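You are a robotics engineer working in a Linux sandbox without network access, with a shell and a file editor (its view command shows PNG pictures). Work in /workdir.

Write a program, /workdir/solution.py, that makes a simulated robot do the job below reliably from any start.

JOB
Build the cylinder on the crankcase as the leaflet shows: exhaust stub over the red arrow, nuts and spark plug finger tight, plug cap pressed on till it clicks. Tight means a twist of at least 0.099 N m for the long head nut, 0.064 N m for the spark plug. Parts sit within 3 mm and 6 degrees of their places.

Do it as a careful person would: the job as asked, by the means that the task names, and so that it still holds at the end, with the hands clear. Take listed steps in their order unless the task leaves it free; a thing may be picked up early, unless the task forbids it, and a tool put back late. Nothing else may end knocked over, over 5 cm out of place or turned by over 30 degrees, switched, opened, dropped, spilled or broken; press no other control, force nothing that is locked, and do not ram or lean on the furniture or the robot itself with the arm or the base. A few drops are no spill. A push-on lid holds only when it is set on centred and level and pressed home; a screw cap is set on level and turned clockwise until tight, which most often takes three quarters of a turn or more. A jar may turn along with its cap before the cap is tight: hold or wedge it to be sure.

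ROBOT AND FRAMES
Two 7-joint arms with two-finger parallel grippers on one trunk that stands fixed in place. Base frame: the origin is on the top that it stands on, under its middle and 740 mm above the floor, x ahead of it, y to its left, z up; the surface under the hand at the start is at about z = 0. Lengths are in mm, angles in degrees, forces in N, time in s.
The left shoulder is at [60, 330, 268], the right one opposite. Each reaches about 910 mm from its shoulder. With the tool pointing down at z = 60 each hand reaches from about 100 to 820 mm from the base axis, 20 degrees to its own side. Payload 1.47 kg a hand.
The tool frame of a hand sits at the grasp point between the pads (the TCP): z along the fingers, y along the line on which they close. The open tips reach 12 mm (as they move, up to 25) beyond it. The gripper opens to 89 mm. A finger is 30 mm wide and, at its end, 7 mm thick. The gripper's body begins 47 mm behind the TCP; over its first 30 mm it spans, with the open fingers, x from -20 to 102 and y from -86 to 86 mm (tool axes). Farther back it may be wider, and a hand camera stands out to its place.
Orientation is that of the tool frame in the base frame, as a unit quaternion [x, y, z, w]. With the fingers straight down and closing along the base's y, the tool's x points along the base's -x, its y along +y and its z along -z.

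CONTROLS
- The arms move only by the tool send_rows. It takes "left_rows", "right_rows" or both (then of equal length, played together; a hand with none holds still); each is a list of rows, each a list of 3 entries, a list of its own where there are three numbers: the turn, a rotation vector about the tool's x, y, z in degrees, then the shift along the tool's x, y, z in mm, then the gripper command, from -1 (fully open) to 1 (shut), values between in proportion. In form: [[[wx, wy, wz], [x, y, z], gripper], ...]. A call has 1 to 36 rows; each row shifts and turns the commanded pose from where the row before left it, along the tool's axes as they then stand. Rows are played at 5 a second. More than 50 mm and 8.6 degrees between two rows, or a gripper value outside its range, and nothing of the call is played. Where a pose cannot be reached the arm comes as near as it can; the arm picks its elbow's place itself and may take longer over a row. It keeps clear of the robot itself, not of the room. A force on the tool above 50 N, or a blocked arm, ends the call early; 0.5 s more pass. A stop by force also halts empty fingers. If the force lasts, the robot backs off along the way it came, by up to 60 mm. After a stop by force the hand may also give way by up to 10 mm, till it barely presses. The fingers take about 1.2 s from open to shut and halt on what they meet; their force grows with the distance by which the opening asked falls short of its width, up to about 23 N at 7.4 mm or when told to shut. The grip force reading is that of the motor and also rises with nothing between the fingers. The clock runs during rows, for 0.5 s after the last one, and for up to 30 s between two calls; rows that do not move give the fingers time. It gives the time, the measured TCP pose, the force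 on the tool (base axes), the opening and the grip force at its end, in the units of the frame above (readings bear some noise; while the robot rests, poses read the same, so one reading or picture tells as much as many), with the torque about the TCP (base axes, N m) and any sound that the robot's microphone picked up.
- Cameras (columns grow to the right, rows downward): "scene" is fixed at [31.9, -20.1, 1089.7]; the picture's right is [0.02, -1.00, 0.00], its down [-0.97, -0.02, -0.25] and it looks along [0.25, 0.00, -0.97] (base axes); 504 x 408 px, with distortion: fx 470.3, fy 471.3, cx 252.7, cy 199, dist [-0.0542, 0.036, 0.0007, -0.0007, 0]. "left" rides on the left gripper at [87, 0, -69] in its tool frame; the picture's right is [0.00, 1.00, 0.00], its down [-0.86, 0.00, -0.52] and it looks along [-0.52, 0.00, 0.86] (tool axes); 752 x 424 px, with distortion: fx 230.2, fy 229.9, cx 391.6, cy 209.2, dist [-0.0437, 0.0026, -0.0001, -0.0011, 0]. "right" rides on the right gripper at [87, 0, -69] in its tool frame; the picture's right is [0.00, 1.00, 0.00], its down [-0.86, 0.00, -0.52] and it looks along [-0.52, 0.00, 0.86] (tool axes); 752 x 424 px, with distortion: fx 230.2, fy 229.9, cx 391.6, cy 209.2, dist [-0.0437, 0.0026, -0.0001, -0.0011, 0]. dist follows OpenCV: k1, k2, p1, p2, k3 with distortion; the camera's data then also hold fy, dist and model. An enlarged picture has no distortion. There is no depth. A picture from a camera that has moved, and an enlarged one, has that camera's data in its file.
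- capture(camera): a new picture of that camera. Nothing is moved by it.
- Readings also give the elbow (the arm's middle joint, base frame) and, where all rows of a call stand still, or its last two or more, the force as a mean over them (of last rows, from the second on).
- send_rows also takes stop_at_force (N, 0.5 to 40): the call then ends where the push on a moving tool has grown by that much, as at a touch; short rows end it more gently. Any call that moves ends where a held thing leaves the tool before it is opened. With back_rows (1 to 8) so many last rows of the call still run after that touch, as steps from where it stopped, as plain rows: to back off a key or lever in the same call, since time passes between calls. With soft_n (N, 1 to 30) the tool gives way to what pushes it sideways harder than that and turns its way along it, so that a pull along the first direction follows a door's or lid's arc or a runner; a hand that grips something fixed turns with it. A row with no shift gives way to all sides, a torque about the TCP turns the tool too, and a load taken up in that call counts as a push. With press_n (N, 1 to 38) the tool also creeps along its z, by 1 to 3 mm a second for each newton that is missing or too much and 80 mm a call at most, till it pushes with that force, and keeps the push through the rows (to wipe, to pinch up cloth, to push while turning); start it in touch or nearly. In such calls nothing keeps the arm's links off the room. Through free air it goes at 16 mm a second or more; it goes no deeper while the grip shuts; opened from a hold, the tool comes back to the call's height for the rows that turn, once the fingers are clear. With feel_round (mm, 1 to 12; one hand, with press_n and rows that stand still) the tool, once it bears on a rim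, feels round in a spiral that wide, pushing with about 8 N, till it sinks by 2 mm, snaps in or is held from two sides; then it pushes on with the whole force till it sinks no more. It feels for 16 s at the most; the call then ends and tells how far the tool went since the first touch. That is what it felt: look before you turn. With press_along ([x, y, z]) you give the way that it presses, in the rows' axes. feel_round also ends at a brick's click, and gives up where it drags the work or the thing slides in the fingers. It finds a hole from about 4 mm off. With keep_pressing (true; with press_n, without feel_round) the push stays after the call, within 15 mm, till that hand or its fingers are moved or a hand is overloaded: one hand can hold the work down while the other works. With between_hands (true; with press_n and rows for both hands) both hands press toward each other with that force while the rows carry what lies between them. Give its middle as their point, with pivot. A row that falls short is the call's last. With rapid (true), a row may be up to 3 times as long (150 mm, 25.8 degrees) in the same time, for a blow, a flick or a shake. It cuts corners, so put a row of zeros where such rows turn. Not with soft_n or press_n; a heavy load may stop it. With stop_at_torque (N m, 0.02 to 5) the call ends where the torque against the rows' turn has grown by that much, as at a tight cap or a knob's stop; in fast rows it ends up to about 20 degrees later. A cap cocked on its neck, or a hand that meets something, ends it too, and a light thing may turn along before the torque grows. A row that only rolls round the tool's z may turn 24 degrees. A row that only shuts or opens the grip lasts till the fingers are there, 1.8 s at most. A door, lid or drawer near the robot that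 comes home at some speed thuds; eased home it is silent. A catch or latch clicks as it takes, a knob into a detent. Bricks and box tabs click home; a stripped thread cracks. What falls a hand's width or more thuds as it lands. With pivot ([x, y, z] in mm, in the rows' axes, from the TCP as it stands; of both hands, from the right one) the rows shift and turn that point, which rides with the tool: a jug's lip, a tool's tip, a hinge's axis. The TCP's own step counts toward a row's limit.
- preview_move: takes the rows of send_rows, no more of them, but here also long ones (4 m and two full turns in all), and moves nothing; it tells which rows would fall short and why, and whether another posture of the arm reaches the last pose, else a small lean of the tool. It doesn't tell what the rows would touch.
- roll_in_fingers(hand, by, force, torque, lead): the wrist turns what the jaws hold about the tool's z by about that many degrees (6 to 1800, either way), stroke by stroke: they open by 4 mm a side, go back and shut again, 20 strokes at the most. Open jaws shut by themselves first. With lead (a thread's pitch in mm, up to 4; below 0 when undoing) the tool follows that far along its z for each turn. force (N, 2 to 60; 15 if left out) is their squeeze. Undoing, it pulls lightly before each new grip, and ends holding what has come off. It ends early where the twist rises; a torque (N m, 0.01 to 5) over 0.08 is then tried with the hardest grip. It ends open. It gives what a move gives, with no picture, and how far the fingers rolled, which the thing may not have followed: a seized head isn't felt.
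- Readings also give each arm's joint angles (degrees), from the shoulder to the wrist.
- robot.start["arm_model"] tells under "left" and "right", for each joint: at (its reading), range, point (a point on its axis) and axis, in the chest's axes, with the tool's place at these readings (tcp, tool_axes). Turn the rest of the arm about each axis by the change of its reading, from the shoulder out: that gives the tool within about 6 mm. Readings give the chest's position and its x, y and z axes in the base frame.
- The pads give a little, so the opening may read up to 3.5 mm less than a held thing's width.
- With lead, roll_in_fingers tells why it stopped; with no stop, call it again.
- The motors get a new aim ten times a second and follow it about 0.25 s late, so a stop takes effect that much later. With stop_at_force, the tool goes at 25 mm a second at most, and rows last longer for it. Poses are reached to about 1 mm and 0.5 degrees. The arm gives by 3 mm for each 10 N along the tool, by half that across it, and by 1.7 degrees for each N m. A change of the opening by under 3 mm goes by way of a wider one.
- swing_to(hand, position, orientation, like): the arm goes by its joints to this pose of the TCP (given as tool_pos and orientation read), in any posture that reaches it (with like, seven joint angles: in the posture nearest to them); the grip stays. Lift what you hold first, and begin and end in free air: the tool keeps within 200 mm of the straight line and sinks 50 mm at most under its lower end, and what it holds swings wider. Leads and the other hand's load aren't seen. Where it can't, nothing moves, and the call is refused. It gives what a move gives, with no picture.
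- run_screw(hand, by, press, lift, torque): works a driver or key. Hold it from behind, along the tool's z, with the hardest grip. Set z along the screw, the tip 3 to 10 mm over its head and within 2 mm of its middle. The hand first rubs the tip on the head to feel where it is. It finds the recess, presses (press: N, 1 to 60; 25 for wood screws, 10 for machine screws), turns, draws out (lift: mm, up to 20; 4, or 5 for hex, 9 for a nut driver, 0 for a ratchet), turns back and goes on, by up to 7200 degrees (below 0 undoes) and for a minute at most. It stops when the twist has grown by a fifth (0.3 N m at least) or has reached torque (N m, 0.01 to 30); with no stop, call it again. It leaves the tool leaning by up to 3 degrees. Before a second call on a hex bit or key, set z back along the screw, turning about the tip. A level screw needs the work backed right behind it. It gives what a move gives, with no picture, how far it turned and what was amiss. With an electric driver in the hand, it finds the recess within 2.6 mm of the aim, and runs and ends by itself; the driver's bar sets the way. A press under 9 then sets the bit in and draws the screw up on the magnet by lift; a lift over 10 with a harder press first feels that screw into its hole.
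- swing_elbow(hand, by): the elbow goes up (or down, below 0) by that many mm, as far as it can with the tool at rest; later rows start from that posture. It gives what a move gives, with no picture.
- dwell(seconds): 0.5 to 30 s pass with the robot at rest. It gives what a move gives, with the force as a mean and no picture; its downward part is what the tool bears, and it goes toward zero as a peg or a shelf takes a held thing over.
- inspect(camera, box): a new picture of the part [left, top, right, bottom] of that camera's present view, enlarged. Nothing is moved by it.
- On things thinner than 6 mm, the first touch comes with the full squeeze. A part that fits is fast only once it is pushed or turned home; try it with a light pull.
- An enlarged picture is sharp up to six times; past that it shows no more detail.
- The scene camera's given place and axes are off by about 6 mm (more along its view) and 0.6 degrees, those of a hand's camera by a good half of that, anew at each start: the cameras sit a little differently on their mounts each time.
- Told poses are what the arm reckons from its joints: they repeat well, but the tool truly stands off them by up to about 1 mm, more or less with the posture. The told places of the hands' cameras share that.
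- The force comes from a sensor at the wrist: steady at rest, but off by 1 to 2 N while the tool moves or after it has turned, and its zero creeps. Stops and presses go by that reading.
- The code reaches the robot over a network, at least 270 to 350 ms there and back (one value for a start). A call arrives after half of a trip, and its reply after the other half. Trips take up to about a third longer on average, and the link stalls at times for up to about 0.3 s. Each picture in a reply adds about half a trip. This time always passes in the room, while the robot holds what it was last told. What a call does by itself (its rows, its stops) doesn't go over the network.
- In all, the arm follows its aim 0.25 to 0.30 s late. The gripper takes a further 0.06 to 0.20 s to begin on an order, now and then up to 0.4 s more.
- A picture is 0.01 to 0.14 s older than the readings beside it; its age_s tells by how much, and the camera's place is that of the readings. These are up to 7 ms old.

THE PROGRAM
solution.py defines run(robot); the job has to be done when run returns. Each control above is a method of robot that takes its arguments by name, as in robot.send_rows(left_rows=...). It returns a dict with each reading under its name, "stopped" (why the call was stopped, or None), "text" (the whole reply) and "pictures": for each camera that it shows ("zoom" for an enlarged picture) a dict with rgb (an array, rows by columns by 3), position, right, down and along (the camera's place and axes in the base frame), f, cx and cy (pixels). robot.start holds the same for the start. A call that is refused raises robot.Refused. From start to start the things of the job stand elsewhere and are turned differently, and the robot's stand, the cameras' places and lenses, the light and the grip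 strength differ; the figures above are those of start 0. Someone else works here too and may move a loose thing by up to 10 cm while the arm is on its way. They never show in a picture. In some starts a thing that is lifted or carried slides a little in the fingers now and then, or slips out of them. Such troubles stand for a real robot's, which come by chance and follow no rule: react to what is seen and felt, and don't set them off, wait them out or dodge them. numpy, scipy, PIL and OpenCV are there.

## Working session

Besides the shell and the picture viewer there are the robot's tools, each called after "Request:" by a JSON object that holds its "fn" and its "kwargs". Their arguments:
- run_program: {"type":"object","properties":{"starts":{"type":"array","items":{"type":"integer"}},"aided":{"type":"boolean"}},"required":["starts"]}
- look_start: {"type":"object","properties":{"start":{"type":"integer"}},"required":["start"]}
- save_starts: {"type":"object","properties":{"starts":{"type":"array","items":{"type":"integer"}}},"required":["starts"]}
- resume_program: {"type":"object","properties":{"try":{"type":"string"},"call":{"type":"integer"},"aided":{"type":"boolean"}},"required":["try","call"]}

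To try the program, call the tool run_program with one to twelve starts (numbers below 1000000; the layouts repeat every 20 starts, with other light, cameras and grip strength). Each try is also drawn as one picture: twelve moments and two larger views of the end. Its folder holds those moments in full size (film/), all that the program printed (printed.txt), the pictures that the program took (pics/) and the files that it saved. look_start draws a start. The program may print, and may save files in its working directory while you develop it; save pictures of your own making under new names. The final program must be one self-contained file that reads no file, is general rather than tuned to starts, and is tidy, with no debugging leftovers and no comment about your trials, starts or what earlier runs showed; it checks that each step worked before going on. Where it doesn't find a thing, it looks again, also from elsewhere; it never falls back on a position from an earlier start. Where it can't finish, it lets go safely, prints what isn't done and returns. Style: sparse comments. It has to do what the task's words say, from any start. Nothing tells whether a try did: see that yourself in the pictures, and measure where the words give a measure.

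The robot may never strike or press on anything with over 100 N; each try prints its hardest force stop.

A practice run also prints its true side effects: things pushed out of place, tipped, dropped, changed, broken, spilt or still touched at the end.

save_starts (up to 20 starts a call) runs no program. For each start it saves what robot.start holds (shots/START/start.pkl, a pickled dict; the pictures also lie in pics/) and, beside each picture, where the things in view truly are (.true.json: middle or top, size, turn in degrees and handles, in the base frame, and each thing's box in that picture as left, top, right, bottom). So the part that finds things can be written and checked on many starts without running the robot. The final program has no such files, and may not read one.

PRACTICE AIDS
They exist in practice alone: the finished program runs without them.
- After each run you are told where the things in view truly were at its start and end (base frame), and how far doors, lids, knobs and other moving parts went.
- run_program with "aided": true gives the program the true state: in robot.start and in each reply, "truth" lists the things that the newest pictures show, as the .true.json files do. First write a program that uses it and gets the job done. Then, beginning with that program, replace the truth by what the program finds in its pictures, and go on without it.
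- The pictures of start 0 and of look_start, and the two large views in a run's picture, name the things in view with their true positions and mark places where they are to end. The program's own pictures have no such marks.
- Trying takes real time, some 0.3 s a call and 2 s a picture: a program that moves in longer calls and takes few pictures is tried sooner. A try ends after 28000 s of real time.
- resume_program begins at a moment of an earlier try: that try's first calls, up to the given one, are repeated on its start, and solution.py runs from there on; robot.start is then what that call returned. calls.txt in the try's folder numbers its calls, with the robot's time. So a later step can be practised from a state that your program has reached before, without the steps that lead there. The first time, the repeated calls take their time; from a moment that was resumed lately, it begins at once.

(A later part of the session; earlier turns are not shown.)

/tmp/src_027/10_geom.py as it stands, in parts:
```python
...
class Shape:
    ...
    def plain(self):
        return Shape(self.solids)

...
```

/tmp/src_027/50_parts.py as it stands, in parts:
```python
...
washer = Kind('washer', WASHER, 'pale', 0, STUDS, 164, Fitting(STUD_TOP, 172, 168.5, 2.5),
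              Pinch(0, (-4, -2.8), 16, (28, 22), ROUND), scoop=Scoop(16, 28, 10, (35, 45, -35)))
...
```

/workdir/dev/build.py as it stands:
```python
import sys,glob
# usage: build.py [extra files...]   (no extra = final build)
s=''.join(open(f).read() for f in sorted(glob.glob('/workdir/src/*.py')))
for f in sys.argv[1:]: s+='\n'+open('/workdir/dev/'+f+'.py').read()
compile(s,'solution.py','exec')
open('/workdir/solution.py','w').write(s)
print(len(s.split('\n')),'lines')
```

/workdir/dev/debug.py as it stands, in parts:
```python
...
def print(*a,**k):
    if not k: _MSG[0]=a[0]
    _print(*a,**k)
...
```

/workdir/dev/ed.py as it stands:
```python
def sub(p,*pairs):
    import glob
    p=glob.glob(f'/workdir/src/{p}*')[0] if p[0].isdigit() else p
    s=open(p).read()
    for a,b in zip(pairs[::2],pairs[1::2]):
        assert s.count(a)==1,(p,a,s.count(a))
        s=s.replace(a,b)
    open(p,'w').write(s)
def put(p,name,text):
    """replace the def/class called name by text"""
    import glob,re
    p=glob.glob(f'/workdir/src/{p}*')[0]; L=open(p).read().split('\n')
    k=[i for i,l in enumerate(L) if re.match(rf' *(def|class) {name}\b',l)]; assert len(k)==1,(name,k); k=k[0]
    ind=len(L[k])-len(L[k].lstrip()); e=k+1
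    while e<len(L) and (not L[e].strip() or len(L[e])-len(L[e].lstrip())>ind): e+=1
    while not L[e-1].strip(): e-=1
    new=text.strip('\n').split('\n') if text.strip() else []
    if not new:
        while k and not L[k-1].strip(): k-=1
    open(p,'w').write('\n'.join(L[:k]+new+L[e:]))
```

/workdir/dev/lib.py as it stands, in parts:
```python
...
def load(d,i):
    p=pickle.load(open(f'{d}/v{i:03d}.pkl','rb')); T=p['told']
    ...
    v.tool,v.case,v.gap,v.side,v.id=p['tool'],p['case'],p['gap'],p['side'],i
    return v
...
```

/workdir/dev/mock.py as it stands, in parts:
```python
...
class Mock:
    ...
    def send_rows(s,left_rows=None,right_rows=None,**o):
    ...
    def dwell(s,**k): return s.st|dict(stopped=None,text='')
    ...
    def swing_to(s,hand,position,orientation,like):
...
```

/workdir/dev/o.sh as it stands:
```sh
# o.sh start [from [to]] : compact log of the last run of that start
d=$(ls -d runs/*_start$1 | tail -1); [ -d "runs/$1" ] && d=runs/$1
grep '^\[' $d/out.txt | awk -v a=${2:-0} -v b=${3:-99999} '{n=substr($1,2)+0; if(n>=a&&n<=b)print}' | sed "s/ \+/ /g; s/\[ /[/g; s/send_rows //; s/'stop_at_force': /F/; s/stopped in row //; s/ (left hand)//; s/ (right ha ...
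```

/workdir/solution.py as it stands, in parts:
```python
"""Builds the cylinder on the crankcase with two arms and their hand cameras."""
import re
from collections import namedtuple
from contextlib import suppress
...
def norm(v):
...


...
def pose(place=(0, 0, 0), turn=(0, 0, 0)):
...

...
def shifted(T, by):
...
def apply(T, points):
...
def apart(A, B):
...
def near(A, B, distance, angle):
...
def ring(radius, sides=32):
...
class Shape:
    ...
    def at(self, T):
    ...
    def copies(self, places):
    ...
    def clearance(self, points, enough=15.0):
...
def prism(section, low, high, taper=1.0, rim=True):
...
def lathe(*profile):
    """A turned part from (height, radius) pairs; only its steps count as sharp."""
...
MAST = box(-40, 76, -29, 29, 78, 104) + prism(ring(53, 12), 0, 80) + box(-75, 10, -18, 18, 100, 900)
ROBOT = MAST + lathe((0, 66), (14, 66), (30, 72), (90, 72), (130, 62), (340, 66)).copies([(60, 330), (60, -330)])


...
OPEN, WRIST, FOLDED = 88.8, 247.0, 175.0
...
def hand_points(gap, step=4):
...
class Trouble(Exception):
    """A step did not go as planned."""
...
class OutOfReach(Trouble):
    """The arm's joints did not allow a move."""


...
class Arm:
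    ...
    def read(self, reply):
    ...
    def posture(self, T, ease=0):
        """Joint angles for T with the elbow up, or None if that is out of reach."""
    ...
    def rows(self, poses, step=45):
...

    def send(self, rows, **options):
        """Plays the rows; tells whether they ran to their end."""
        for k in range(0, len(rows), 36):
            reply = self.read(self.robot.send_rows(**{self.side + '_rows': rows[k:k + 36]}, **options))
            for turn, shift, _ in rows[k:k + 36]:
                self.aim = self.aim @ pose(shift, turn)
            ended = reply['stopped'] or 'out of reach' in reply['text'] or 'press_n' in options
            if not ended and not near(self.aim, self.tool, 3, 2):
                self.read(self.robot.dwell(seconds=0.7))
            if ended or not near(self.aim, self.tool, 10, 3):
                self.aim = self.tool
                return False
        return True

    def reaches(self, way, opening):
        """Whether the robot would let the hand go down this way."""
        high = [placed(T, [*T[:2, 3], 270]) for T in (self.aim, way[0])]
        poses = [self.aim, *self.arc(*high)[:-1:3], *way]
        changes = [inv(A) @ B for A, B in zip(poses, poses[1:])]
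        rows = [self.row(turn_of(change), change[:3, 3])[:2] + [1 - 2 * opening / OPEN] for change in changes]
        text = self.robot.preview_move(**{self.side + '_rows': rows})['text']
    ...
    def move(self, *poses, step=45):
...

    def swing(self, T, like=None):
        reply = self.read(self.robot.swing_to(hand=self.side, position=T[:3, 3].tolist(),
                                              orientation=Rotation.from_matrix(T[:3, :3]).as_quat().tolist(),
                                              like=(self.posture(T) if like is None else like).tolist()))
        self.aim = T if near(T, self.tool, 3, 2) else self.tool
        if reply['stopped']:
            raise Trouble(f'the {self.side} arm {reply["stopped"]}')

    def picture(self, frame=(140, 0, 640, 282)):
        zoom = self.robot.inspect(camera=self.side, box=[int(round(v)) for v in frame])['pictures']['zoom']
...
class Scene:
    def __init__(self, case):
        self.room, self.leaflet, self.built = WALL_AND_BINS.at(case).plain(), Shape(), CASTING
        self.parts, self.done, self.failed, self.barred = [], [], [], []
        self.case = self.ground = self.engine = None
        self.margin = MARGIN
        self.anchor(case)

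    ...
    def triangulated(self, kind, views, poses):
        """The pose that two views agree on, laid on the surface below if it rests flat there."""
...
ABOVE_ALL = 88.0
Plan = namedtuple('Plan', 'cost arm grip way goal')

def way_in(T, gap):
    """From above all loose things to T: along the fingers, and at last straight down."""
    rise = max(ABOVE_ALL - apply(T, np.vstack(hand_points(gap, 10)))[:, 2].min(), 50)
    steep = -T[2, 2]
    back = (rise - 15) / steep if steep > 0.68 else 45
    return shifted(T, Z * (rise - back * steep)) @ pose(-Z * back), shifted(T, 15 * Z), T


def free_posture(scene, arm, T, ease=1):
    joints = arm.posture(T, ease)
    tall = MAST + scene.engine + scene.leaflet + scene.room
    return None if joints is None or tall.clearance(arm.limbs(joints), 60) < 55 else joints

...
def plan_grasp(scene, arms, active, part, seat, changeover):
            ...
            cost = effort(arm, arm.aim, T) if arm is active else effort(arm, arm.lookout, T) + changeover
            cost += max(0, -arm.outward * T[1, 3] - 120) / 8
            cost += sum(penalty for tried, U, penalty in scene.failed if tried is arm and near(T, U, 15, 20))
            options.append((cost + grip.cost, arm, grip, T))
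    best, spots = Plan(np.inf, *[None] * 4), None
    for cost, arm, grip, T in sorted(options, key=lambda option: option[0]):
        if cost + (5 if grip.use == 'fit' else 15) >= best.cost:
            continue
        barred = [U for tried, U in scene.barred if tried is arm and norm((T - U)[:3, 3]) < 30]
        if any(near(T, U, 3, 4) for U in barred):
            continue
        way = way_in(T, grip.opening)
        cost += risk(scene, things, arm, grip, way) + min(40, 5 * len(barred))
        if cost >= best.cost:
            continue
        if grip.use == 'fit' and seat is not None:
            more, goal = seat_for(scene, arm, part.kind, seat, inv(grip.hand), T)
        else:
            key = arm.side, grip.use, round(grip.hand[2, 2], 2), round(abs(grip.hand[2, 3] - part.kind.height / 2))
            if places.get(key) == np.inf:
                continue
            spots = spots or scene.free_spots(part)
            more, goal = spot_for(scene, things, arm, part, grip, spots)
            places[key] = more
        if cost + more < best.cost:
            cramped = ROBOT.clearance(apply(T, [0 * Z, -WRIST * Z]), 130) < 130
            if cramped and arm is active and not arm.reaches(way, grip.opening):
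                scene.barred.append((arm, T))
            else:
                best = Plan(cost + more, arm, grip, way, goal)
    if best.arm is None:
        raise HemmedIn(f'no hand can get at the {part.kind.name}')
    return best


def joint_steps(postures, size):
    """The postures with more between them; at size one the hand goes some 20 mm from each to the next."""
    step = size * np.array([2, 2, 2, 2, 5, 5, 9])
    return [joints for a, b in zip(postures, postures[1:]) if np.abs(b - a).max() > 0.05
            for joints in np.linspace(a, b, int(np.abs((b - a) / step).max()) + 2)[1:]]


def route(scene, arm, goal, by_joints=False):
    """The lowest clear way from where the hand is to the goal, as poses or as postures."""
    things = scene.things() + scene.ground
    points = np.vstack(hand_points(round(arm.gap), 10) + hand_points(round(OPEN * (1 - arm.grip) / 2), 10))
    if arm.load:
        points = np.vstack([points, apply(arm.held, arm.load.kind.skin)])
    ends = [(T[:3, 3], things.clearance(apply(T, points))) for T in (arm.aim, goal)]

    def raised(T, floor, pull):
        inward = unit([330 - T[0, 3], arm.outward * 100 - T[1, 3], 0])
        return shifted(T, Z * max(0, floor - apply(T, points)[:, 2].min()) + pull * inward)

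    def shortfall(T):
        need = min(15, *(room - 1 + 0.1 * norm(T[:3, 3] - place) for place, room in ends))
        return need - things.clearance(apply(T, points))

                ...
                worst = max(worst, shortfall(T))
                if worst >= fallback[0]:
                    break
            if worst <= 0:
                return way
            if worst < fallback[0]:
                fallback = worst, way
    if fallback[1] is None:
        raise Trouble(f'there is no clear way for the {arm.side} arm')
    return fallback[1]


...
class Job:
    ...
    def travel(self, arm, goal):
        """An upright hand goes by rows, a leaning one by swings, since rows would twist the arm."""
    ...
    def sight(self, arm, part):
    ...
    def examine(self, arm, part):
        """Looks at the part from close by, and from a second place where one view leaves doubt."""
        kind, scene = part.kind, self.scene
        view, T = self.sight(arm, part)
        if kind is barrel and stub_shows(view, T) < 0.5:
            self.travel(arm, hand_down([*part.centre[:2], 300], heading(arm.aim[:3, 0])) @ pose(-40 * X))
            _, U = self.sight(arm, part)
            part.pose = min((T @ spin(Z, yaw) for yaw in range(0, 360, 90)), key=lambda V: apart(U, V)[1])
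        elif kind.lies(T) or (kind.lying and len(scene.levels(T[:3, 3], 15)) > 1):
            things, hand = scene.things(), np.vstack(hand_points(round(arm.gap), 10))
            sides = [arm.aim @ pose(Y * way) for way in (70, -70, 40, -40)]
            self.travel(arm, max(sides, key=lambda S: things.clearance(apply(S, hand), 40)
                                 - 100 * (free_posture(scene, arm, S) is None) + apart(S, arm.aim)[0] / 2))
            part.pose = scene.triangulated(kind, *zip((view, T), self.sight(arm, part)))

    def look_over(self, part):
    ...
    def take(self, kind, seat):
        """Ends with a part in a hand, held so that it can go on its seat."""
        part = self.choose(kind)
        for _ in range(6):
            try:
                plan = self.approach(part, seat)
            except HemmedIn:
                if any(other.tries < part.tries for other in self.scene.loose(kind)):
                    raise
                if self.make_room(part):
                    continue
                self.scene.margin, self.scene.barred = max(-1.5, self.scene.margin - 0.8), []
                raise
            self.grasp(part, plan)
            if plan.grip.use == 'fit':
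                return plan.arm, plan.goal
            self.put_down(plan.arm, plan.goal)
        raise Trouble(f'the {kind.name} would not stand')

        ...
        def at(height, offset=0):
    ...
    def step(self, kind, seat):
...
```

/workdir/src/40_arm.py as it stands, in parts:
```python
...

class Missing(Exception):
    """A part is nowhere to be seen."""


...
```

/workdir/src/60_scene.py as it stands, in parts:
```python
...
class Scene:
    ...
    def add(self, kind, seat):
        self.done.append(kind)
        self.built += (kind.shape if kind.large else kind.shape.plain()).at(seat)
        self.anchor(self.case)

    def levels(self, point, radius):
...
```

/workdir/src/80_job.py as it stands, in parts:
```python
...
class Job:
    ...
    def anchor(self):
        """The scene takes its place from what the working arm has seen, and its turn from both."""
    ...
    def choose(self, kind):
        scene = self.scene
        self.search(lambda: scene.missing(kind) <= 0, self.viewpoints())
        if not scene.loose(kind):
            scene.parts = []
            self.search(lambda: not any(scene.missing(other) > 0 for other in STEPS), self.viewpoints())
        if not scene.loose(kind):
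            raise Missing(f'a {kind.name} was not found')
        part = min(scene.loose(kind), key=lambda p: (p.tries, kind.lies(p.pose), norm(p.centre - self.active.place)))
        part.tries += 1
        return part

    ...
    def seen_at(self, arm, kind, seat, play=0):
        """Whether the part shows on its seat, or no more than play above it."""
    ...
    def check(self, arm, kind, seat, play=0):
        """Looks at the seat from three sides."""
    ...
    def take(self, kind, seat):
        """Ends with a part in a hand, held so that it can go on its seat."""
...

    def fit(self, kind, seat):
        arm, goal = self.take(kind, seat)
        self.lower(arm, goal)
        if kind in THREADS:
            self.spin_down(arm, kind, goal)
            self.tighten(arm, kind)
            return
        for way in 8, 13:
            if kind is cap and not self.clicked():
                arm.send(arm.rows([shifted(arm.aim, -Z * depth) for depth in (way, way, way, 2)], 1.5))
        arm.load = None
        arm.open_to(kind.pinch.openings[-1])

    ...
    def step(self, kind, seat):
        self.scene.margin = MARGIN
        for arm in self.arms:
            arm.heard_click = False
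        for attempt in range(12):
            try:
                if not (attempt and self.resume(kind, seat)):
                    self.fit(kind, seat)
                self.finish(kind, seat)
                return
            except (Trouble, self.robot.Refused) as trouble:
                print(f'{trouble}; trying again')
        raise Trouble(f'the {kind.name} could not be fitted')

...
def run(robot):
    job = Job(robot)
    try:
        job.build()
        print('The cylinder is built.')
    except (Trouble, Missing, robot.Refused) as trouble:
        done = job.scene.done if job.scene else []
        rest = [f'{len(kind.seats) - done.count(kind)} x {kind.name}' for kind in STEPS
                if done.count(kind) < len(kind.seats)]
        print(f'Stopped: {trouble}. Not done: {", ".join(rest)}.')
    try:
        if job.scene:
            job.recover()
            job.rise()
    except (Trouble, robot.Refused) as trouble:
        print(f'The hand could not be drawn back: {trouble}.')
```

```bash
cd /workdir && cp -r src /tmp/src_029 && cat dev/mock.py dev/all.sh dev/rnd.py dev/t8.py | head -220
```

```text
# kinematic mock of the robot: tests planner and flow on the truth layouts
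exec(open('/workdir/dev/lib.py').read())
sys.path.insert(0,'/workdir/dev'); from truth import truth
KN={'barrel':barrel,'copper':head_gasket,'green':base_gasket,'cylinder head':head,'washer':washer,'dowel':dowel,'nut':nut,'cap':cap,'spark':plug}
AZ={(7,'spark plug'):179,(17,'spark plug'):0,(16,'plug cap'):0}
def layout(s):
    if glob.glob(f'/workdir/dev/scene{s}.pkl'):
        case,lf,parts=pickle.load(open(f'/workdir/dev/scene{s}.pkl','rb')); sc=Scene(case); sc.leaflet=Shape(lf)
        sc.parts=[Part(next(k for k in STEPS if k.name==n),T) for n,T in parts]; return sc
    ts=truth(s); g=[t for t in ts if 'green base' in t['name']][0]['centre']; case=pose([g[0]+17,g[1]-305,0]); sc=Scene(case)
    lf=[t for t in ts if 'leaflet' in t['name']]
    sc.leaflet=LEAFLET.at(pose([case[0,3]+219,case[1,3],0])).plain()
    for t in ts:
        k=next((k for n,k in KN.items() if n in t['name']),None)
        if not k: continue
        R=spin(Z,t['yaw']+90)
        if t['tilt']>35: R=spin(Z,AZ.get((s,k.name),t['yaw'])+90)@spin(X,t['tilt'])
        elif t['tilt']: R=spin(Y,-t['tilt'])@R
        T=k.centred(R,t['centre'])
        if k is barrel: T=T@pose(8*X)
        if k.height<2: T[2,3]=17
        sc.parts.append(Part(k,T))
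    return sc
class Mock:
    class Refused(Exception): pass
    def __init__(s,n):
        s.start=pickle.load(open(f'/workdir/shots/{n}/start.pkl','rb')); s.t=0; s.st=dict(s.start); s.notes=[]; s.width=None; s.floor=None
    def put(s,arm,T,gap=None,j=None):
        j=arm.posture(T,0) if j is None else j
        if j is None: s.notes.append(f'UNREACH {arm.side} {ps(T)}')
        else: s.st[arm.side+'_joint angles']=j
        s.st[arm.side+'_tool_pos']=T[:3,3].copy(); s.st[arm.side+'_orientation']=Rotation.from_matrix(T[:3,:3]).as_quat()
        if gap is not None: s.st[arm.side+'_finger_gap']=gap
    def send_rows(s,left_rows=None,right_rows=None,**o):
        arm=s.job.arms[left_rows is None]; T=arm.aim; rows=left_rows or right_rows; assert 0<len(rows)<=36; stop=None; s.t+=0.9
        for w,d,g in rows:
            assert norm(d)<=50 and (norm(w)<=8.6 or (norm(w[:2])<1e-6 and abs(w[2])<=24)),(w,d)
            T=T@pose(d,w); s.t+=0.2+2*('feel_round' in o)
            if 'stop_at_force' in o and arm.load and norm((T@arm.held-arm.case)[:2,3])<45:
                k=arm.load.kind; fl={nut:173,plug:147.6,cap:169.3}.get(k,k.seats[0][2,3])
                if (T@arm.held)[2,3]<fl: T=shifted(T,Z*(fl-(T@arm.held)[2,3])); stop='touch'; break
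        gap=OPEN*(1-g)/2
        s.put(arm,T,max(s.width or 0,gap) if gap<max(1,min(s.width or 0,arm.gap+.1)) else gap)
        return s.st|dict(stopped=stop,text='heard: snap')
    def dwell(s,**k): return s.st|dict(stopped=None,text='')
    def preview_move(s,**k): s.t+=.4; return dict(text='every row is in reach')
    def swing_to(s,hand,position,orientation,like):
        T=pose(position); T[:3,:3]=Rotation.from_quat(orientation).as_matrix(); s.put(s.job.arms[hand=='right'],T,j=np.array(like)); s.t+=2; return s.st|dict(stopped=None,text='')
    def roll_in_fingers(s,hand,**k):
        s.t+=15; s.st[hand+'_finger_gap']=21; return s.st|dict(stopped='torque asked',text='')
def trial(n,verbose):
    r=Mock(n); j=r.job=Job(r); j.scene=layout(n)
    for a in j.arms: a.case=j.scene.case
    j.arms[0].swing(j.arms[0].lookout); j.use(j.arms[1]); out=[]
    j.search=lambda *a:None; j.examine=lambda a,p:None; j.gauge_hold=lambda a:None; j.check=lambda *a:True; cnt=[]; j.seen_at=lambda *a:True
    g=j.grasp
    def grasp(part,plan):
        r.width=plan.grip.width; T=plan.way[-1]
        out.append(f'{part.kind.name.split()[-1][:4]}:{plan.arm.side[0]}{"" if plan.grip.use=="fit" else plan.grip.use+"%d"%(180-tilt_of(T))+"/"}{plan.cost:.0f}')
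        if verbose: print(part.kind.name,plan.arm.side,plan.grip.use,round(plan.cost),ps(T),'->',ps(plan.goal@plan.grip.hand),f'roll {plan.arm.roll(T):.0f} {plan.arm.roll(plan.goal@plan.grip.hand):.0f} t={r.t:.0f}')
        g(part,plan)
    j.grasp=grasp; t=time.time()
    for k in STEPS:
        for seat in k.seats:
            if not j.scene.loose(k): j.scene.add(k,seat); continue
            try:
                j.scene.margin=MARGIN
                try: j.fit(k,seat)
                except HemmedIn: out.append('H'); j.fit(k,seat)
                j.finish(k,seat)
            except Trouble as e:
                out.append(f'!!{e}'); j.active.load=None; j.scene.add(k,seat)
    j.rise()
    print(n,f'sim {r.t:.0f} cpu {time.time()-t:.0f}',' '.join(out),r.notes[:3],flush=True)
if __name__=='__main__':
    for n in map(int,sys.argv[1:]): trial(n,len(sys.argv)==2)
cd /workdir; (python3 dev/mock.py 0 1 2 3 4 5 6 7 8 9 > /tmp/m1.txt 2>&1 & python3 dev/mock.py 10 11 12 13 14 15 16 17 18 19 > /tmp/m2.txt 2>&1; wait; cat /tmp/m1.txt /tmp/m2.txt | sed 's/no hand can get at the/NOGRASP/g; s/wash://g; s/dowe:/d:/g; s/gask:/g:/g; s/nut:/n:/g')
# rnd.py seed count mode(move|drop): one part put somewhere else, can it be taken?
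import sys; A=sys.argv; sys.argv=A[:1]; __name__='x'
src=open('/workdir/dev/t8.py').read().replace("import sys; A=sys.argv; sys.argv=A[:1]",""); exec(src)
def case_(seed,mode):
    rng=np.random.default_rng(seed); n=int(rng.integers(20)); r=Mock(n); j=r.job=Job(r); sc=j.scene=layout(n)
    for a in j.arms: a.case=sc.case
    part=sc.parts[rng.integers(len(sc.parts))]; k=part.kind
    for kk in STEPS[:STEPS.index(k)]:
        sc.parts=[p for p in sc.parts if p.kind is not kk]; [sc.add(kk,s) for s in kk.seats]
    sc.parts=[p for p in sc.parts if p.kind is not k or p is part]; th=sc.things(part); c0=part.centre
    for _ in range(300):
        d=apply(spin(Z,rng.uniform(0,360)),X*rng.uniform(20,100)); c=c0+d; R=pointed(part.pose) if not k.lies(part.pose) else spin(Z,heading(part.pose[:3,2]))@spin(Y,k.lying.tilts[0])
        if mode=='drop':
            c=c+(sc.case[:3,3]-c0)*rng.uniform(); R=spin(Z,rng.uniform(0,360))@spin(X,k.lying.tilts[0] if k.lying else 0)
        T=k.centred(R,c); pts=apply(T,k.skin); lv=np.unique(sc.ground.tops(pts[:,:2]))
        T=k.centred(R,[*c[:2],lv[0]+(k.lying.height if k.lies(R) else k.height/2)])
        if len(lv)==1 and len(sc.levels(c,k.girth*.7))==1 and th.clearance(apply(T,k.skin))>(8 if mode=='move' else 0): break
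    else: return None
    part.pose=T; return n,r,j,sc,part
if len(A)>4:
    n,r,j,sc,part=case_(int(A[1]),A[3]); report(sc,j,part)
else:
  bad=tot=0
  for seed in range(int(A[1]),int(A[1])+int(A[2])):
    c=case_(seed,A[3])
    if not c: continue
    n,r,j,sc,part=c; where=(part.centre.round(),(part.centre-sc.case[:3,3]).round()[:2],round(heading(part.pose[:3,2])) if part.kind.lies(part.pose) else '')
    j.arms[0].swing(j.arms[0].lookout); j.use(j.arms[1]); j.search=j.examine=lambda *a:None; g=j.grasp
    def grasp(p,plan): r.width=plan.grip.width; g(p,plan)
    j.grasp=grasp; tot+=1
    try: j.take(part.kind,part.kind.seats[0])
    except Trouble as e: bad+=1; print(seed,n,part.kind.name,*where,str(e)[:22],flush=True)
  print(A[3],bad,'of',tot)
# t8.py layout kind x y : nearest misses of the grasp planner
import sys; A=sys.argv; sys.argv=A[:1]
exec(open('/workdir/dev/mock.py').read())
def why(scene,things,arm,grip,way):
    fingers, body = hand_points(grip.opening)
    pads, knuckles = (apply(way[-1], points) for points in hand_points(grip.width))
    W=stepped(way[::-1], 18, 90)
    o=[scene.ground.clearance(pads)+.3, min(things.clearance(pads),*(things.clearance(apply(T,fingers)) for T in W))-.7, min(scene.ground.side_clearance(apply(T,fingers),9) for T in W)-.7,
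       min(scene.ground.clearance(knuckles),*(things.clearance(apply(T,body)) for T in W))-2]
    return np.array(o)
def report(sc,j,part,top=8):
  th=sc.things(part); rows=[]; k=part.kind
  for g in list(k.grips(part.pose)):
      T=part.pose@g.hand; w=way_in(T,g.opening); y=why(sc,th,None,g,w); rows.append((-y.clip(max=0).sum()+g.cost/1000,y,g,w))
  rows.sort(key=lambda r:r[0]); seen=set(); spots=sc.free_spots(part)
  for d,y,g,w in rows:
      T=w[-1]; key=(g.use,round(heading(T[:3,0])/30),round(180-tilt_of(T)))
      if key in seen: continue
      seen.add(key); rs=[]
      for a in j.arms:
          r=''.join('ok' if free_posture(sc,a,U) is not None else 'LIMB' if a.posture(U,1) is not None else 'MARG' if a.posture(U,0) is not None else 'X' for U in (w[0],T))
          rs.append(r+(' spot%.0f'%spot_for(sc,th,a,part,g,spots)[0] if r=='okok' and g.use!='fit' else ''))
      print(g.use,T[:3,3].round(),'face',round(heading(T[:3,0])),'lean',round((180-tilt_of(T))*np.sign(T[2,0])),'op',g.opening,'fl/side/edge/bulk',y.round(1),*rs)
      if len(seen)>=top: break
if __name__=='__main__':
  n=int(A[1]); r=Mock(n); j=r.job=Job(r); sc=j.scene=layout(n)
  for a in j.arms: a.case=sc.case
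  k=eval(A[2]); part=min(sc.loose(k),key=lambda p:norm(p.centre[:2]-[float(A[3]),float(A[4])])); print(n,part.centre,part.pose[:3,2])
  for kk in STEPS[:STEPS.index(k)]:
    sc.parts=[p for p in sc.parts if p.kind is not kk]; [sc.add(kk,s) for s in kk.seats]
  sc.parts=[p for p in sc.parts if p.kind is not k or p is part]
  report(sc,j,part)
```

```bash
cd /workdir && ls runs | tail -30; W=170 sh dev/o.sh 235 205 300
```

```text
025_start195
025_start198
026_start201
026_start202
027_start220
027_start221
027_start223
027_start227
027_start228
027_start229
027_start231
027_start233
027_start235
027_start236
027_start237
027_start239
028_start241
028_start242
028_start243
028_start247
028_start249
028_start251
028_start256
028_start259
029_start241
029_start242
029_start243
029_start247
029_start249
029_start256
[205 494s] grasped 16.0 [-0.2 0. 0.4] [52.6 37.6 24.2 86.9 -16.9 59.2 80.9]
[207 498s] hold v52 [92. 93.] [-1.1 0.5 -0. ] [-0. -0. -0.] 16.0 T[-0.2 -0.4 0.5] y15 t1
[209 502s] > {F2.5} [7: touch] [272.2 12.6 197.0] [-0.5 0.1 0.3] 16.0
[210 506s] > {press_n: 3 press_along: [-0.0017321004618267863 -0.002236129695522341 0.9999959997679866] feel_round: 3} [the left tool went since the first touch: [-0.1 0.
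[210 506s] lowered [-29.3 -29.6 167.9] y15 t0.2 [35.5 -15.2 20. 138.5 6.1 55.8 65.8]
[213 509s] check v53 True 0.78 [-0. -0.4 0. ] T[-0.1 -0.9 0.2] y17 t0
[213 509s] == nut real 1027
[215 509s] plan left fit 8.02 [161.9 59.6 30.9] y-102 open 27 -> [271.4 69.9 196.5] y-75
[217 516s] rec nut v54 [161.9 59.6 10. ] 0.73 [163.2 58.6 0. ] y15 t0.0 T[-0.2 -0.6 -0. ] y-105 t0
[218 516s] plan left fit 5.95 [163.2 58.6 30.9] y-105 open 27 -> [271.4 69.9 196.5] y-75
[223 528s] grasped 13.2 [0.4 0. -0. ] [64.2 -24.8 5.6 161.6 3.1 43.3 -37.2]
[225 531s] hold v55 [81. 79.] [-0.4 0.6 0. ] [-0. -0. -0.7] 13.2 T[-0.6 -1.1 0.4] y-76 t0
[227 536s] > {F4} [8: touch] [271.5 70.1 205.6] [-2.0 0.1 -0.6] 13.2
[228 541s] > {press_n: 3 press_along: [0.0015773091666082852 -0.0012310217480508822 0.9999979983386211] feel_round: 3} [the left tool went since the first touch: [-1.5 0.
[228 541s] lowered [-30.3 29.2 172.7] y45 t0.5 [52.2 -25.6 -1.1 145.8 -0.6 59.3 -24.3]
[242 622s] > roll_in_fingers {} [fingers rolled: 190.0 strokes: 3 stopped: the twist at the wrist rose to the torque asked for] [271.9 69.4 197.9] [-0.3 2.1 -0.1] 21.2
[243 633s] > roll_in_fingers {} [fingers rolled: 1.0 strokes: 2 stopped: the twist at the wrist rose to the torque asked for] [272.2 69.4 197.7] [-0.2 2.0 -0.1] 21.2
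[246 637s] > {stop_at_torque: 0.105} [3: the torque grew by the amount asked] [272.2 69.4 197.7] [0.1 0.4 0.4] 13.2
[248 639s] PROBE nut stopped 0.6 -0.02 -0.04 [(176.0 -107.0)] [(176.0 -107.0)]
[250 641s] check v58 True 0.68 [0.5 0.2 0. ] y43 t0.0 T[-0.4 -0.9 0.4] y-17 t0
[250 641s] == nut real 1662
[250 641s] plan left fit 3.03 [447.2 90.7 40.9] y-103 open 27 -> [329.1 11.7 196.5] y-75
[252 646s] rec nut v59 [447.2 90.7 20. ] 0.81 [448.3 91.1 10. ] y19 t0.0 T[-0.3 -1.1 -0. ] y-160 t0
[252 646s] plan left fit 1.15 [448.3 91.1 40.9] y-101 open 27 -> [329.1 11.7 196.5] y-75
[256 656s] grasped 12.8 [-0.2 0. 0.2] [83.8 11. -53.1 129.2 12.4 44.7 -78.7]
[258 660s] hold v60 [65. 75. 75. 75. 40.] [-0.4 0.6 0. ] [-0. -0. -1.5] 12.8 T[-0.2 -2.4 2.1] y-135 t0
[260 665s] > {F4} [8: touch] [329.4 10.4 206.0] [0.2 0.1 0.4] 12.8
[261 674s] > {press_n: 3 press_along: [-0.0003297932196512788 0.0028082392340002824 0.9999960025064287] feel_round: 3} [the left tool went since the first touch: [-0.5 2.
[261 674s] lowered [27.9 -26.8 171.3] y45 t0.4 [90.2 -10.7 -38.8 130.2 -7.9 58.9 -20.6]
[275 753s] > roll_in_fingers {} [fingers rolled: 171.0 strokes: 3 stopped: the twist at the wrist rose to the torque asked for] [328.5 11.6 198.0] [0.2 1.4 -0.1] 21.2
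[276 765s] > roll_in_fingers {} [fingers rolled: 1.0 strokes: 2 stopped: the twist at the wrist rose to the torque asked for] [328.5 11.7 197.8] [-0.1 1.6 0.0] 21.2
[278 766s] check v61 True 0.76 [0.7 0.5 0. ] y15 t0.0 T[-0.1 -0.7 0.4] y-46 t0
[278 766s] == nut real 2195
[278 766s] plan left fit 10.47 [464.5 -184. 40.9] y-149 open 27 -> [329.4 69.7 196.5] y-60
[280 773s] rec nut v62 [464.5 -184. 20. ] 0.82 [466.9 -182.6 10. ] y30 t0.0 T[-0.9 -1.4 -0. ] y30 t0
[282 776s] rec nut v63 [466.9 -182.6 20. ] 0.8 [466.2 -183. 10. ] y30 t0.0 T[-0.2 -1. -0. ] y30 t0
[282 776s] tri [466.5 -182.8 10. ] y30 t0.0 T[-0.5 -1.2 0. ] y30 t0
[282 776s] plan left fit 9.92 [466.5 -182.8 40.9] y-150 open 27 -> [329.4 69.7 196.5] y-60
[287 789s] grasped 12.8 [0. 0. -0.2] [72.1 47.6 -31.9 72.8 25.3 66.7 -111.3]
[289 793s] hold v64 [87. 86.] [-0.1 0.5 -0. ] [0. 0. 1.9] 12.8 T[-0.6 -0.6 0.4] y119 t0
[291 798s] > {F4} [8: touch] [329.8 69.7 206.4] [-0.7 0.3 0.7] 12.8
[292 805s] > {press_n: 3 press_along: [0.00021589442762489112 0.00446581621587044 0.9999900048876101] feel_round: 3} [the left tool went since the first touch: [-1.2 0.8 
[292 805s] lowered [28.1 29.5 172.9] y120 t0.3 [88.3 -22.7 -40.9 138. -17.1 60.5 -0.5]
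```

```bash
cd /workdir && cat > /tmp/p1.py <<'EOF'
exec(open('dev/ed.py').read())
sub('10','import re\n','')
sub('20',"""ROBOT = MAST + lathe((0, 66), (14, 66), (30, 72), (90, 72), (130, 62), (340, 66)).copies([(60, 330), (60, -330)])
""","""COLUMN = lathe((0, 60), (16, 66), (32, 73), (90, 74), (130, 56), (270, 56), (300, 76), (650, 76)).at(pose(6 * X))
ROBOT = MAST + (prism(ring(66), 0, 14) + COLUMN).copies([(60, 330), (60, -330)])
""")
put('40','reaches','')
put('40','send','''
    def send(self, rows, **options):
        """Plays the rows; tells whether they ran to their end."""
        for k in range(0, len(rows), 36):
            reply = self.read(self.robot.send_rows(**{self.side + '_rows': rows[k:k + 36]}, **options))
            for turn, shift, _ in rows[k:k + 36]:
                self.aim = self.aim @ pose(shift, turn)
            if not self.arrived(reply['stopped'] or 'out of reach' in reply['text'] or 'press_n' in options):
                return False
        return True

    def arrived(self, cut_short):
        """Whether the hand is at its aim; if not, it goes on from where it is."""
        if not cut_short and not near(self.aim, self.tool, 3, 2):
            self.read(self.robot.dwell(seconds=0.7))
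        if cut_short or not near(self.aim, self.tool, 10, 3):
            self.aim = self.tool
            return False
        return True
''')
put('40','swing','''
    def swing(self, T, like=None):
        reply = self.read(self.robot.swing_to(hand=self.side, position=T[:3, 3].tolist(),
                                              orientation=Rotation.from_matrix(T[:3, :3]).as_quat().tolist(),
                                              like=(self.posture(T) if like is None else like).tolist()))
        self.aim = T
        if not self.arrived(reply['stopped']):
            raise Trouble(f'the {self.side} arm {reply["stopped"] or "was held up"}')
''')
put('70','way_in','''
def way_in(T, gap):
    """From above all loose things to T: along the fingers, and at last as steeply as the robot's body allows."""
    fingers, body = hand_points(gap, 10)
    rise, steep = max(ABOVE_ALL - apply(T, np.vstack([fingers, body]))[:, 2].min(), 50), -T[2, 2]

    def lifted(height, back):
        return shifted(T, Z * (height - back * steep) - back * T[:3, 2])

    slant = max((0, 9, 18), key=lambda back: ROBOT.clearance(apply(lifted(15, back), fingers), 4))
    return lifted(rise, slant + ((rise - 15) / steep if steep > 0.68 else 45)), lifted(15, slant), T
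''')
sub('70',"""        barred = [U for tried, U in scene.barred if tried is arm and norm((T - U)[:3, 3]) < 30]
        if any(near(T, U, 3, 4) for U in barred):
            continue
""","",
" + min(40, 5 * len(barred))","",
"""            cramped = ROBOT.clearance(apply(T, [0 * Z, -WRIST * Z]), 130) < 130
            if cramped and arm is active and not arm.reaches(way, grip.opening):
                scene.barred.append((arm, T))
            else:
                best = Plan(cost + more, arm, grip, way, goal)
""","""            best = Plan(cost + more, arm, grip, way, goal)
""",
"""    ends = [(T[:3, 3], things.clearance(apply(T, points))) for T in (arm.aim, goal)]
""","""    ends = [(arm.aim[:3, 3], things.clearance(apply(arm.aim, points))),
            (goal[:3, 3], max(0, things.clearance(apply(goal, points))))]
""",
"raise Trouble(f'there is no clear way","raise OutOfReach(f'there is no clear way")
sub('40','"""The arm\'s joints did not allow a move."""','"""The arm cannot get there."""')
sub('60',"self.parts, self.done, self.failed, self.barred = [], [], [], []","self.parts, self.done, self.failed = [], [], []")
sub('80',"self.scene.margin, self.scene.barred = max(-1.5, self.scene.margin - 0.8), []","self.scene.margin = max(-1.5, self.scene.margin - 0.8)",
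"""            things, hand = scene.things(), np.vstack(hand_points(round(arm.gap), 10))
            sides = [arm.aim @ pose(Y * way) for way in (70, -70, 40, -40)]
            self.travel(arm, max(sides, key=lambda S: things.clearance(apply(S, hand), 40)
                                 - 100 * (free_posture(scene, arm, S) is None) + apart(S, arm.aim)[0] / 2))
            part.pose = scene.triangulated(kind, *zip((view, T), self.sight(arm, part)))
""","""            for aside in side_steps(scene, arm):
                with suppress(OutOfReach):
                    self.travel(arm, aside)
                    part.pose = scene.triangulated(kind, *zip((view, T), self.sight(arm, part)))
                    return
""")
sub('70','''def joint_steps(''','''def side_steps(scene, arm):
    """Poses beside the present one for a second look, the best first."""
    things, hand, steps = scene.things(), np.vstack(hand_points(round(arm.gap), 10)), []
    for lift, way in product((0, 50), (70, -70, 40, -40)):
        T = shifted(arm.aim @ pose(Y * way), Z * lift)
        room = things.clearance(apply(T, hand), 40)
        if room > 8 and free_posture(scene, arm, T, 0.2) is not None:
            steps.append((lift / 2 - room - abs(way) / 2, T))
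    return [T for _, T in sorted(steps, key=lambda step: step[0])[:3]]


def joint_steps(''')
EOF
python3 /tmp/p1.py && python3 dev/build.py && grep -n "barred\|reaches\|re\.\(find\|match\)" solution.py dev/*.py | cut -c1-120; grep -n "\.done\|\.add(" src/*.py dev/*.py | cut -c1-170
```

```text
1878 lines
dev/e11.py:17:    bad=[int(k) for k in re.findall(r'\d+',text.split('(')[0])] if 'short' in text else []
dev/e7.py:25:_r0=Arm.reaches
dev/e7.py:28:Arm.reaches=_r
dev/ed.py:13:    k=[i for i,l in enumerate(L) if re.match(rf' *(def|class) {name}\b',l)]; assert len(k)==1,(name,k); k=k
src/60_scene.py:12:        self.parts, self.done, self.failed = [], [], []
src/60_scene.py:27:        return len(kind.seats) - self.done.count(kind) - len(self.loose(kind))
src/60_scene.py:37:        self.done.append(kind)
src/80_job.py:493:        self.scene.add(kind, seat)
src/80_job.py:522:        done = job.scene.done if job.scene else []
dev/debug.py:27:            ex=[l for l in ex if not l.startswith(('hardest','stops so')) or (l not in _SEEN and not _SEEN.add(l))]
dev/debug.py:79:    st=dict(arms=[{k:v for k,v in a.__dict__.items() if k not in('reply','lens','load')}|dict(lens={k:v for k,v in a.lens.items() if k!='rgb'}) for a in j
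dev/mock.py:65:            if not j.scene.loose(k): j.scene.add(k,seat); continue
dev/mock.py:72:                out.append(f'!!{e}'); j.active.load=None; j.scene.add(k,seat)
dev/probe.py:3:    if kind is nut and j.scene.done.count(nut) not in (0,3): return
dev/rnd.py:9:        sc.parts=[p for p in sc.parts if p.kind is not kk]; [sc.add(kk,s) for s in kk.seats]
dev/t10.py:9:    sc.parts=[p for p in sc.parts if p.kind is not kk]; [sc.add(kk,s) for s in kk.seats]
dev/t10.py:19:    seen.add(key)
dev/t8.py:19:      seen.add(key); rs=[]
dev/t8.py:30:    sc.parts=[p for p in sc.parts if p.kind is not kk]; [sc.add(kk,s) for s in kk.seats]
dev/t9.py:6:    sc.parts=[p for p in sc.parts if p.kind is not kk]; [sc.add(kk,s) for s in kk.seats]
dev/top.py:7:    if min(v[5:])>0: L.add((min(v[0]+3,v[1]+2,v[3]+2,v[2],v[4]),l.strip()))
```

```bash
cd /workdir && ls runs/027_start235 | grep -v "^v[0-9]\|^state" ; cat runs/027_start235/printed.txt | tail -20 | cut -c1-300; grep -c RECOVER runs/027_start*/out.txt; sed -n 224,246p runs/027_start235/calls.txt | cut -c1-160
python3 - <<'EOF'
import pickle
for v in range(50,66):
    d=pickle.load(open(f'/workdir/runs/027_start235/v{v:03d}.pkl','rb'))
    print(v,d['call'],[(t['centre'],t['tilt'],t['yaw']) for t in d['truth'] if 'washer' in t['name']],[(t['centre'],t['tilt'],t['yaw']) for t in d['truth'] if 'cylinder head' in t['name']])
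EOF
```

```text
calls.txt
film
film.png
out.txt
pics
printed.txt
solution.py
The cylinder is built.
runs/027_start220/out.txt:10
runs/027_start221/out.txt:3
runs/027_start223/out.txt:1
runs/027_start227/out.txt:2
runs/027_start228/out.txt:4
runs/027_start229/out.txt:12
runs/027_start231/out.txt:1
runs/027_start233/out.txt:1
runs/027_start235/out.txt:1
runs/027_start236/out.txt:1
runs/027_start237/out.txt:3
runs/027_start239/out.txt:2
224 530.8 s send_rows
225 531.1 s inspect
226 533.0 s send_rows
227 535.7 s send_rows
228 541.2 s send_rows
229 544.0 s send_rows
230 549.2 s send_rows
231 552.7 s send_rows
232 558.2 s send_rows
233 561.7 s send_rows
234 567.0 s send_rows
235 570.5 s send_rows
236 576.1 s send_rows
237 579.6 s send_rows
238 585.0 s send_rows
239 588.5 s send_rows
240 593.8 s send_rows
241 597.2 s send_rows
242 621.7 s roll_in_fingers
243 633.3 s roll_in_fingers
244 633.7 s inspect
245 635.6 s send_rows
246 637.0 s send_rows
50 197 [([271.0, 69.0, 165.0], 0, -75.0), ([329.0, 11.0, 165.0], 0, -75.0), ([329.0, 69.0, 165.0], 0, -58.0), ([260.0, -255.0, 18.0], 0, -90.0)] [([300.0, 40.0, 152.0], 0, 90.0)]
51 200 [([271.0, 69.0, 165.0], 0, -75.0), ([329.0, 11.0, 165.0], 0, -75.0), ([329.0, 69.0, 165.0], 0, -58.0), ([260.0, -255.0, 18.0], 0, -90.0)] [([300.0, 40.0, 152.0], 0, 90.0)]
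52 207 [([271.0, 69.0, 165.0], 0, -75.0), ([329.0, 11.0, 165.0], 0, -75.0), ([329.0, 69.0, 165.0], 0, -58.0), ([271.0, 12.0, 197.0], 1, -75.0)] [([300.0, 40.0, 152.0], 0, 90.0)]
53 213 [([271.0, 69.0, 165.0], 0, -75.0), ([329.0, 11.0, 165.0], 0, -75.0), ([329.0, 69.0, 165.0], 0, -58.0), ([271.0, 11.0, 165.0], 0, -73.0)] [([300.0, 40.0, 152.0], 0, 90.0)]
54 217 [([271.0, 69.0, 165.0], 0, -75.0), ([329.0, 11.0, 165.0], 0, -75.0), ([329.0, 69.0, 165.0], 0, -58.0), ([271.0, 11.0, 165.0], 0, -73.0)] [([300.0, 40.0, 152.0], 0, 90.0)]
55 225 [([271.0, 69.0, 165.0], 0, -75.0), ([329.0, 11.0, 165.0], 0, -75.0), ([329.0, 69.0, 165.0], 0, -58.0), ([271.0, 11.0, 165.0], 0, -73.0)] [([300.0, 40.0, 152.0], 0, 90.0)]
56 244 [([272.0, 69.0, 165.0], 0, -63.0), ([329.0, 12.0, 165.0], 0, -74.0), ([338.0, 61.0, 160.0], 66, -106.0), ([272.0, 12.0, 165.0], 0, -75.0)] [([300.0, 41.0, 152.0], 0, 90.0)]
57 248 [([272.0, 69.0, 165.0], 0, -63.0), ([329.0, 12.0, 165.0], 0, -74.0), ([338.0, 61.0, 160.0], 66, -105.0), ([272.0, 12.0, 165.0], 0, -75.0)] [([300.0, 41.0, 152.0], 0, 90.0)]
58 250 [([272.0, 69.0, 165.0], 0, -63.0), ([329.0, 12.0, 165.0], 0, -74.0), ([338.0, 61.0, 160.0], 66, -105.0), ([272.0, 12.0, 165.0], 0, -75.0)] [([300.0, 41.0, 152.0], 0, 90.0)]
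59 252 [([272.0, 69.0, 165.0], 0, -63.0), ([329.0, 12.0, 165.0], 0, -74.0), ([338.0, 61.0, 160.0], 66, -105.0), ([272.0, 12.0, 165.0], 0, -75.0)] [([300.0, 41.0, 152.0], 0, 90.0)]
60 258 [([272.0, 69.0, 165.0], 0, -63.0), ([329.0, 12.0, 165.0], 0, -74.0), ([338.0, 61.0, 160.0], 66, -105.0), ([272.0, 12.0, 165.0], 0, -75.0)] [([300.0, 41.0, 152.0], 0, 90.0)]
61 278 [([272.0, 69.0, 165.0], 0, -63.0), ([329.0, 12.0, 165.0], 0, -74.0), ([338.0, 60.0, 160.0], 66, -104.0), ([271.0, 12.0, 165.0], 0, -74.0)] [([300.0, 41.0, 152.0], 0, 90.0)]
62 280 [([272.0, 69.0, 165.0], 0, -63.0), ([329.0, 12.0, 165.0], 0, -74.0), ([338.0, 60.0, 160.0], 66, -104.0), ([271.0, 12.0, 165.0], 0, -74.0)] [([300.0, 41.0, 152.0], 0, 90.0)]
63 282 [([272.0, 69.0, 165.0], 0, -63.0), ([329.0, 12.0, 165.0], 0, -74.0), ([338.0, 60.0, 160.0], 66, -104.0), ([271.0, 12.0, 165.0], 0, -74.0)] [([300.0, 41.0, 152.0], 0, 90.0)]
64 289 [([272.0, 69.0, 165.0], 0, -63.0), ([329.0, 12.0, 165.0], 0, -74.0), ([338.0, 60.0, 160.0], 66, -104.0), ([271.0, 12.0, 165.0], 0, -74.0)] [([300.0, 41.0, 152.0], 0, 90.0)]
65 309 [([272.0, 69.0, 165.0], 0, -63.0), ([329.0, 12.0, 165.0], 0, -74.0), ([338.0, 60.0, 159.0], 65, -102.0), ([272.0, 12.0, 165.0], 0, -74.0)] [([300.0, 41.0, 152.0], 0, 90.0)]
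```

```bash
cd /workdir && cat > /tmp/p2.py <<'EOF'
exec(open('dev/ed.py').read())
sub('40','''class Missing(Exception):
    """A part is nowhere to be seen."""''','''class Stuck(Exception):
    """The job cannot go on."""''')
sub('80',"raise Missing(","raise Stuck(","(Trouble, Missing, robot.Refused)","(Trouble, Stuck, robot.Refused)",
"raise Trouble(f'the {kind.name} could not be fitted')","raise Stuck(f'the {kind.name} could not be fitted')",
"""    def fit(self, kind, seat):
        arm, goal = self.take(kind, seat)
""",'''    def confirm(self, kind, seat):
        """Fits a part anew if it has left its seat."""
        if not (self.seen_at(self.active, kind, seat) or self.check(self.active, kind, seat)):
            self.scene.done.remove(kind)
            self.step(kind, seat)

    def fit(self, kind, seat):
        if kind is nut:
            self.confirm(washer, shifted(seat, -Z * washer.height))
        arm, goal = self.take(kind, seat)
''')
sub('60',"""        self.built += (kind.shape if kind.large else kind.shape.plain()).at(seat)
        self.anchor(self.case)
""","""        if kind is not washer:
            self.built += (kind.shape if kind.large else kind.shape.plain()).at(seat)
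            self.anchor(self.case)
""")
EOF
python3 /tmp/p2.py && python3 dev/build.py && (nohup sh dev/all.sh > /tmp/all.txt 2>&1 &) ; sleep 5; cat > solution.py <<'EOF'
def run(robot):
    r = robot.capture(camera='left')
    for t in r.get('truth', []):
        if 'washer' in t['name'] or 'cylinder head' in t['name']:
            print(t['name'], t['centre'], t['tilt'], t['yaw'])
    for k in ('left_tool_pos', 'left_wrist_force', 'left_wrist_torque', 'left_finger_gap'):
        print(k, robot.start[k])
    print(robot.start['text'][-300:])
EOF
```

```text
1887 lines
```

Request:
{"fn": "resume_program", "kwargs": {"try": "027_start235", "call": 229, "aided": true}}

```text
start 235: the program ran to its end; ended at 545 s after 1 calls; force stops 0; side effects: te nut is still touched; picture: runs/030_start235/film.png
truly, at the start (base frame, mm): green base gasket middle [283.0, 345.0, 18.0], turned -90.0 degrees; black cylinder barrel middle [422.0, 200.0, 43.0], turned 139.0 degrees; copper head gasket middle [410.0, 345.0, 18.0], turned -90.0 degrees; cylinder head middle [218.0, 214.0, 22.0], turned 63.0 degrees; hollow dowel middle [166.0, -240.0, 7.0], turned -110.0 degrees; hollow dowel middle [415.0, -357.0, 7.0], turned -102.0 degrees; head washer middle [260.0, -90.0, 18.0], turned -90.0 degrees; head washer middle [260.0, -145.0, 18.0], turned -90.0 degrees; head washer middle [260.0, -200.0, 18.0], turned -90.0 degrees; head washer middle [260.0, -255.0, 18.0], turned -90.0 degrees; long head nut middle [163.0, 58.0, 10.0], turned 165.0 degrees; long head nut middle [448.0, 90.0, 20.0], turned 110.0 degrees; long head nut middle [334.0, -267.0, 20.0], turned 46.0 degrees; long head nut middle [466.0, -184.0, 20.0], turned -60.0 degrees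; spark plug middle [357.0, -135.0, 42.0], turned 164.0 degrees; red plug cap middle [342.0, -339.0, 38.0], turned -31.0 degrees
truly, at the end (base frame, mm): green base gasket middle [300.0, 41.0, 73.0], turned -90.0 degrees; black cylinder barrel middle [293.0, 40.0, 106.0], turned -90.0 degrees; cylinder head middle [300.0, 41.0, 152.0], turned 90.0 degrees; head washer middle [272.0, 69.0, 165.0], turned -63.0 degrees; head washer middle [329.0, 12.0, 165.0], turned -74.0 degrees; head washer middle [337.0, 60.0, 160.0], turned -107.0 degrees; head washer middle [271.0, 12.0, 165.0], turned -75.0 degrees; long head nut middle [271.0, 69.0, 183.0], turned 128.0 degrees; long head nut middle [334.0, -267.0, 20.0], turned 46.0 degrees; long head nut middle [466.0, -184.0, 20.0], turned -60.0 degrees; spark plug middle [357.0, -135.0, 42.0], turned 164.0 degrees; crankcase stand middle [300.0, 40.0, 93.0], turned -90.0 degrees; cylinder parts board middle [345.0, 40.0, 12.0], turned -90.0 degrees; cylinder leaflet middle [612.0, -12.0, 133.0], turned -91.0 degrees
cylinder head [300.0, 41.0, 152.0] 0 90.0
head washer [272.0, 69.0, 165.0] 0 -63.0
head washer [329.0, 12.0, 165.0] 0 -74.0
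head washer [337.0, 60.0, 160.0] 67 -107.0
head washer [271.0, 12.0, 165.0] 0 -75.0
left_tool_pos [271.6, 70.2, 203.4]
left_wrist_force [2.0, -1.3, 0.6]
left_wrist_torque [-0.21, 0.01, 0.01]
left_finger_gap 12.8
r_gap: 21.6
right_finger_force: 0.1
right_joint angles: [-153.7, -11.8, -4.7, 75.4, -1.1, 116.4, 1.1]
right_elbow: [66.0, -322.0, 566.1]
left joints allow a turn about the tool's z of: [140.0, -310.0]
chest position: [-0.1, -0.1, 268.2]
chest axes: [[1.0, 0.0, 0.0], [0.0, 1.0, 0.0], [0.0, 0.0, 1.0]]
```

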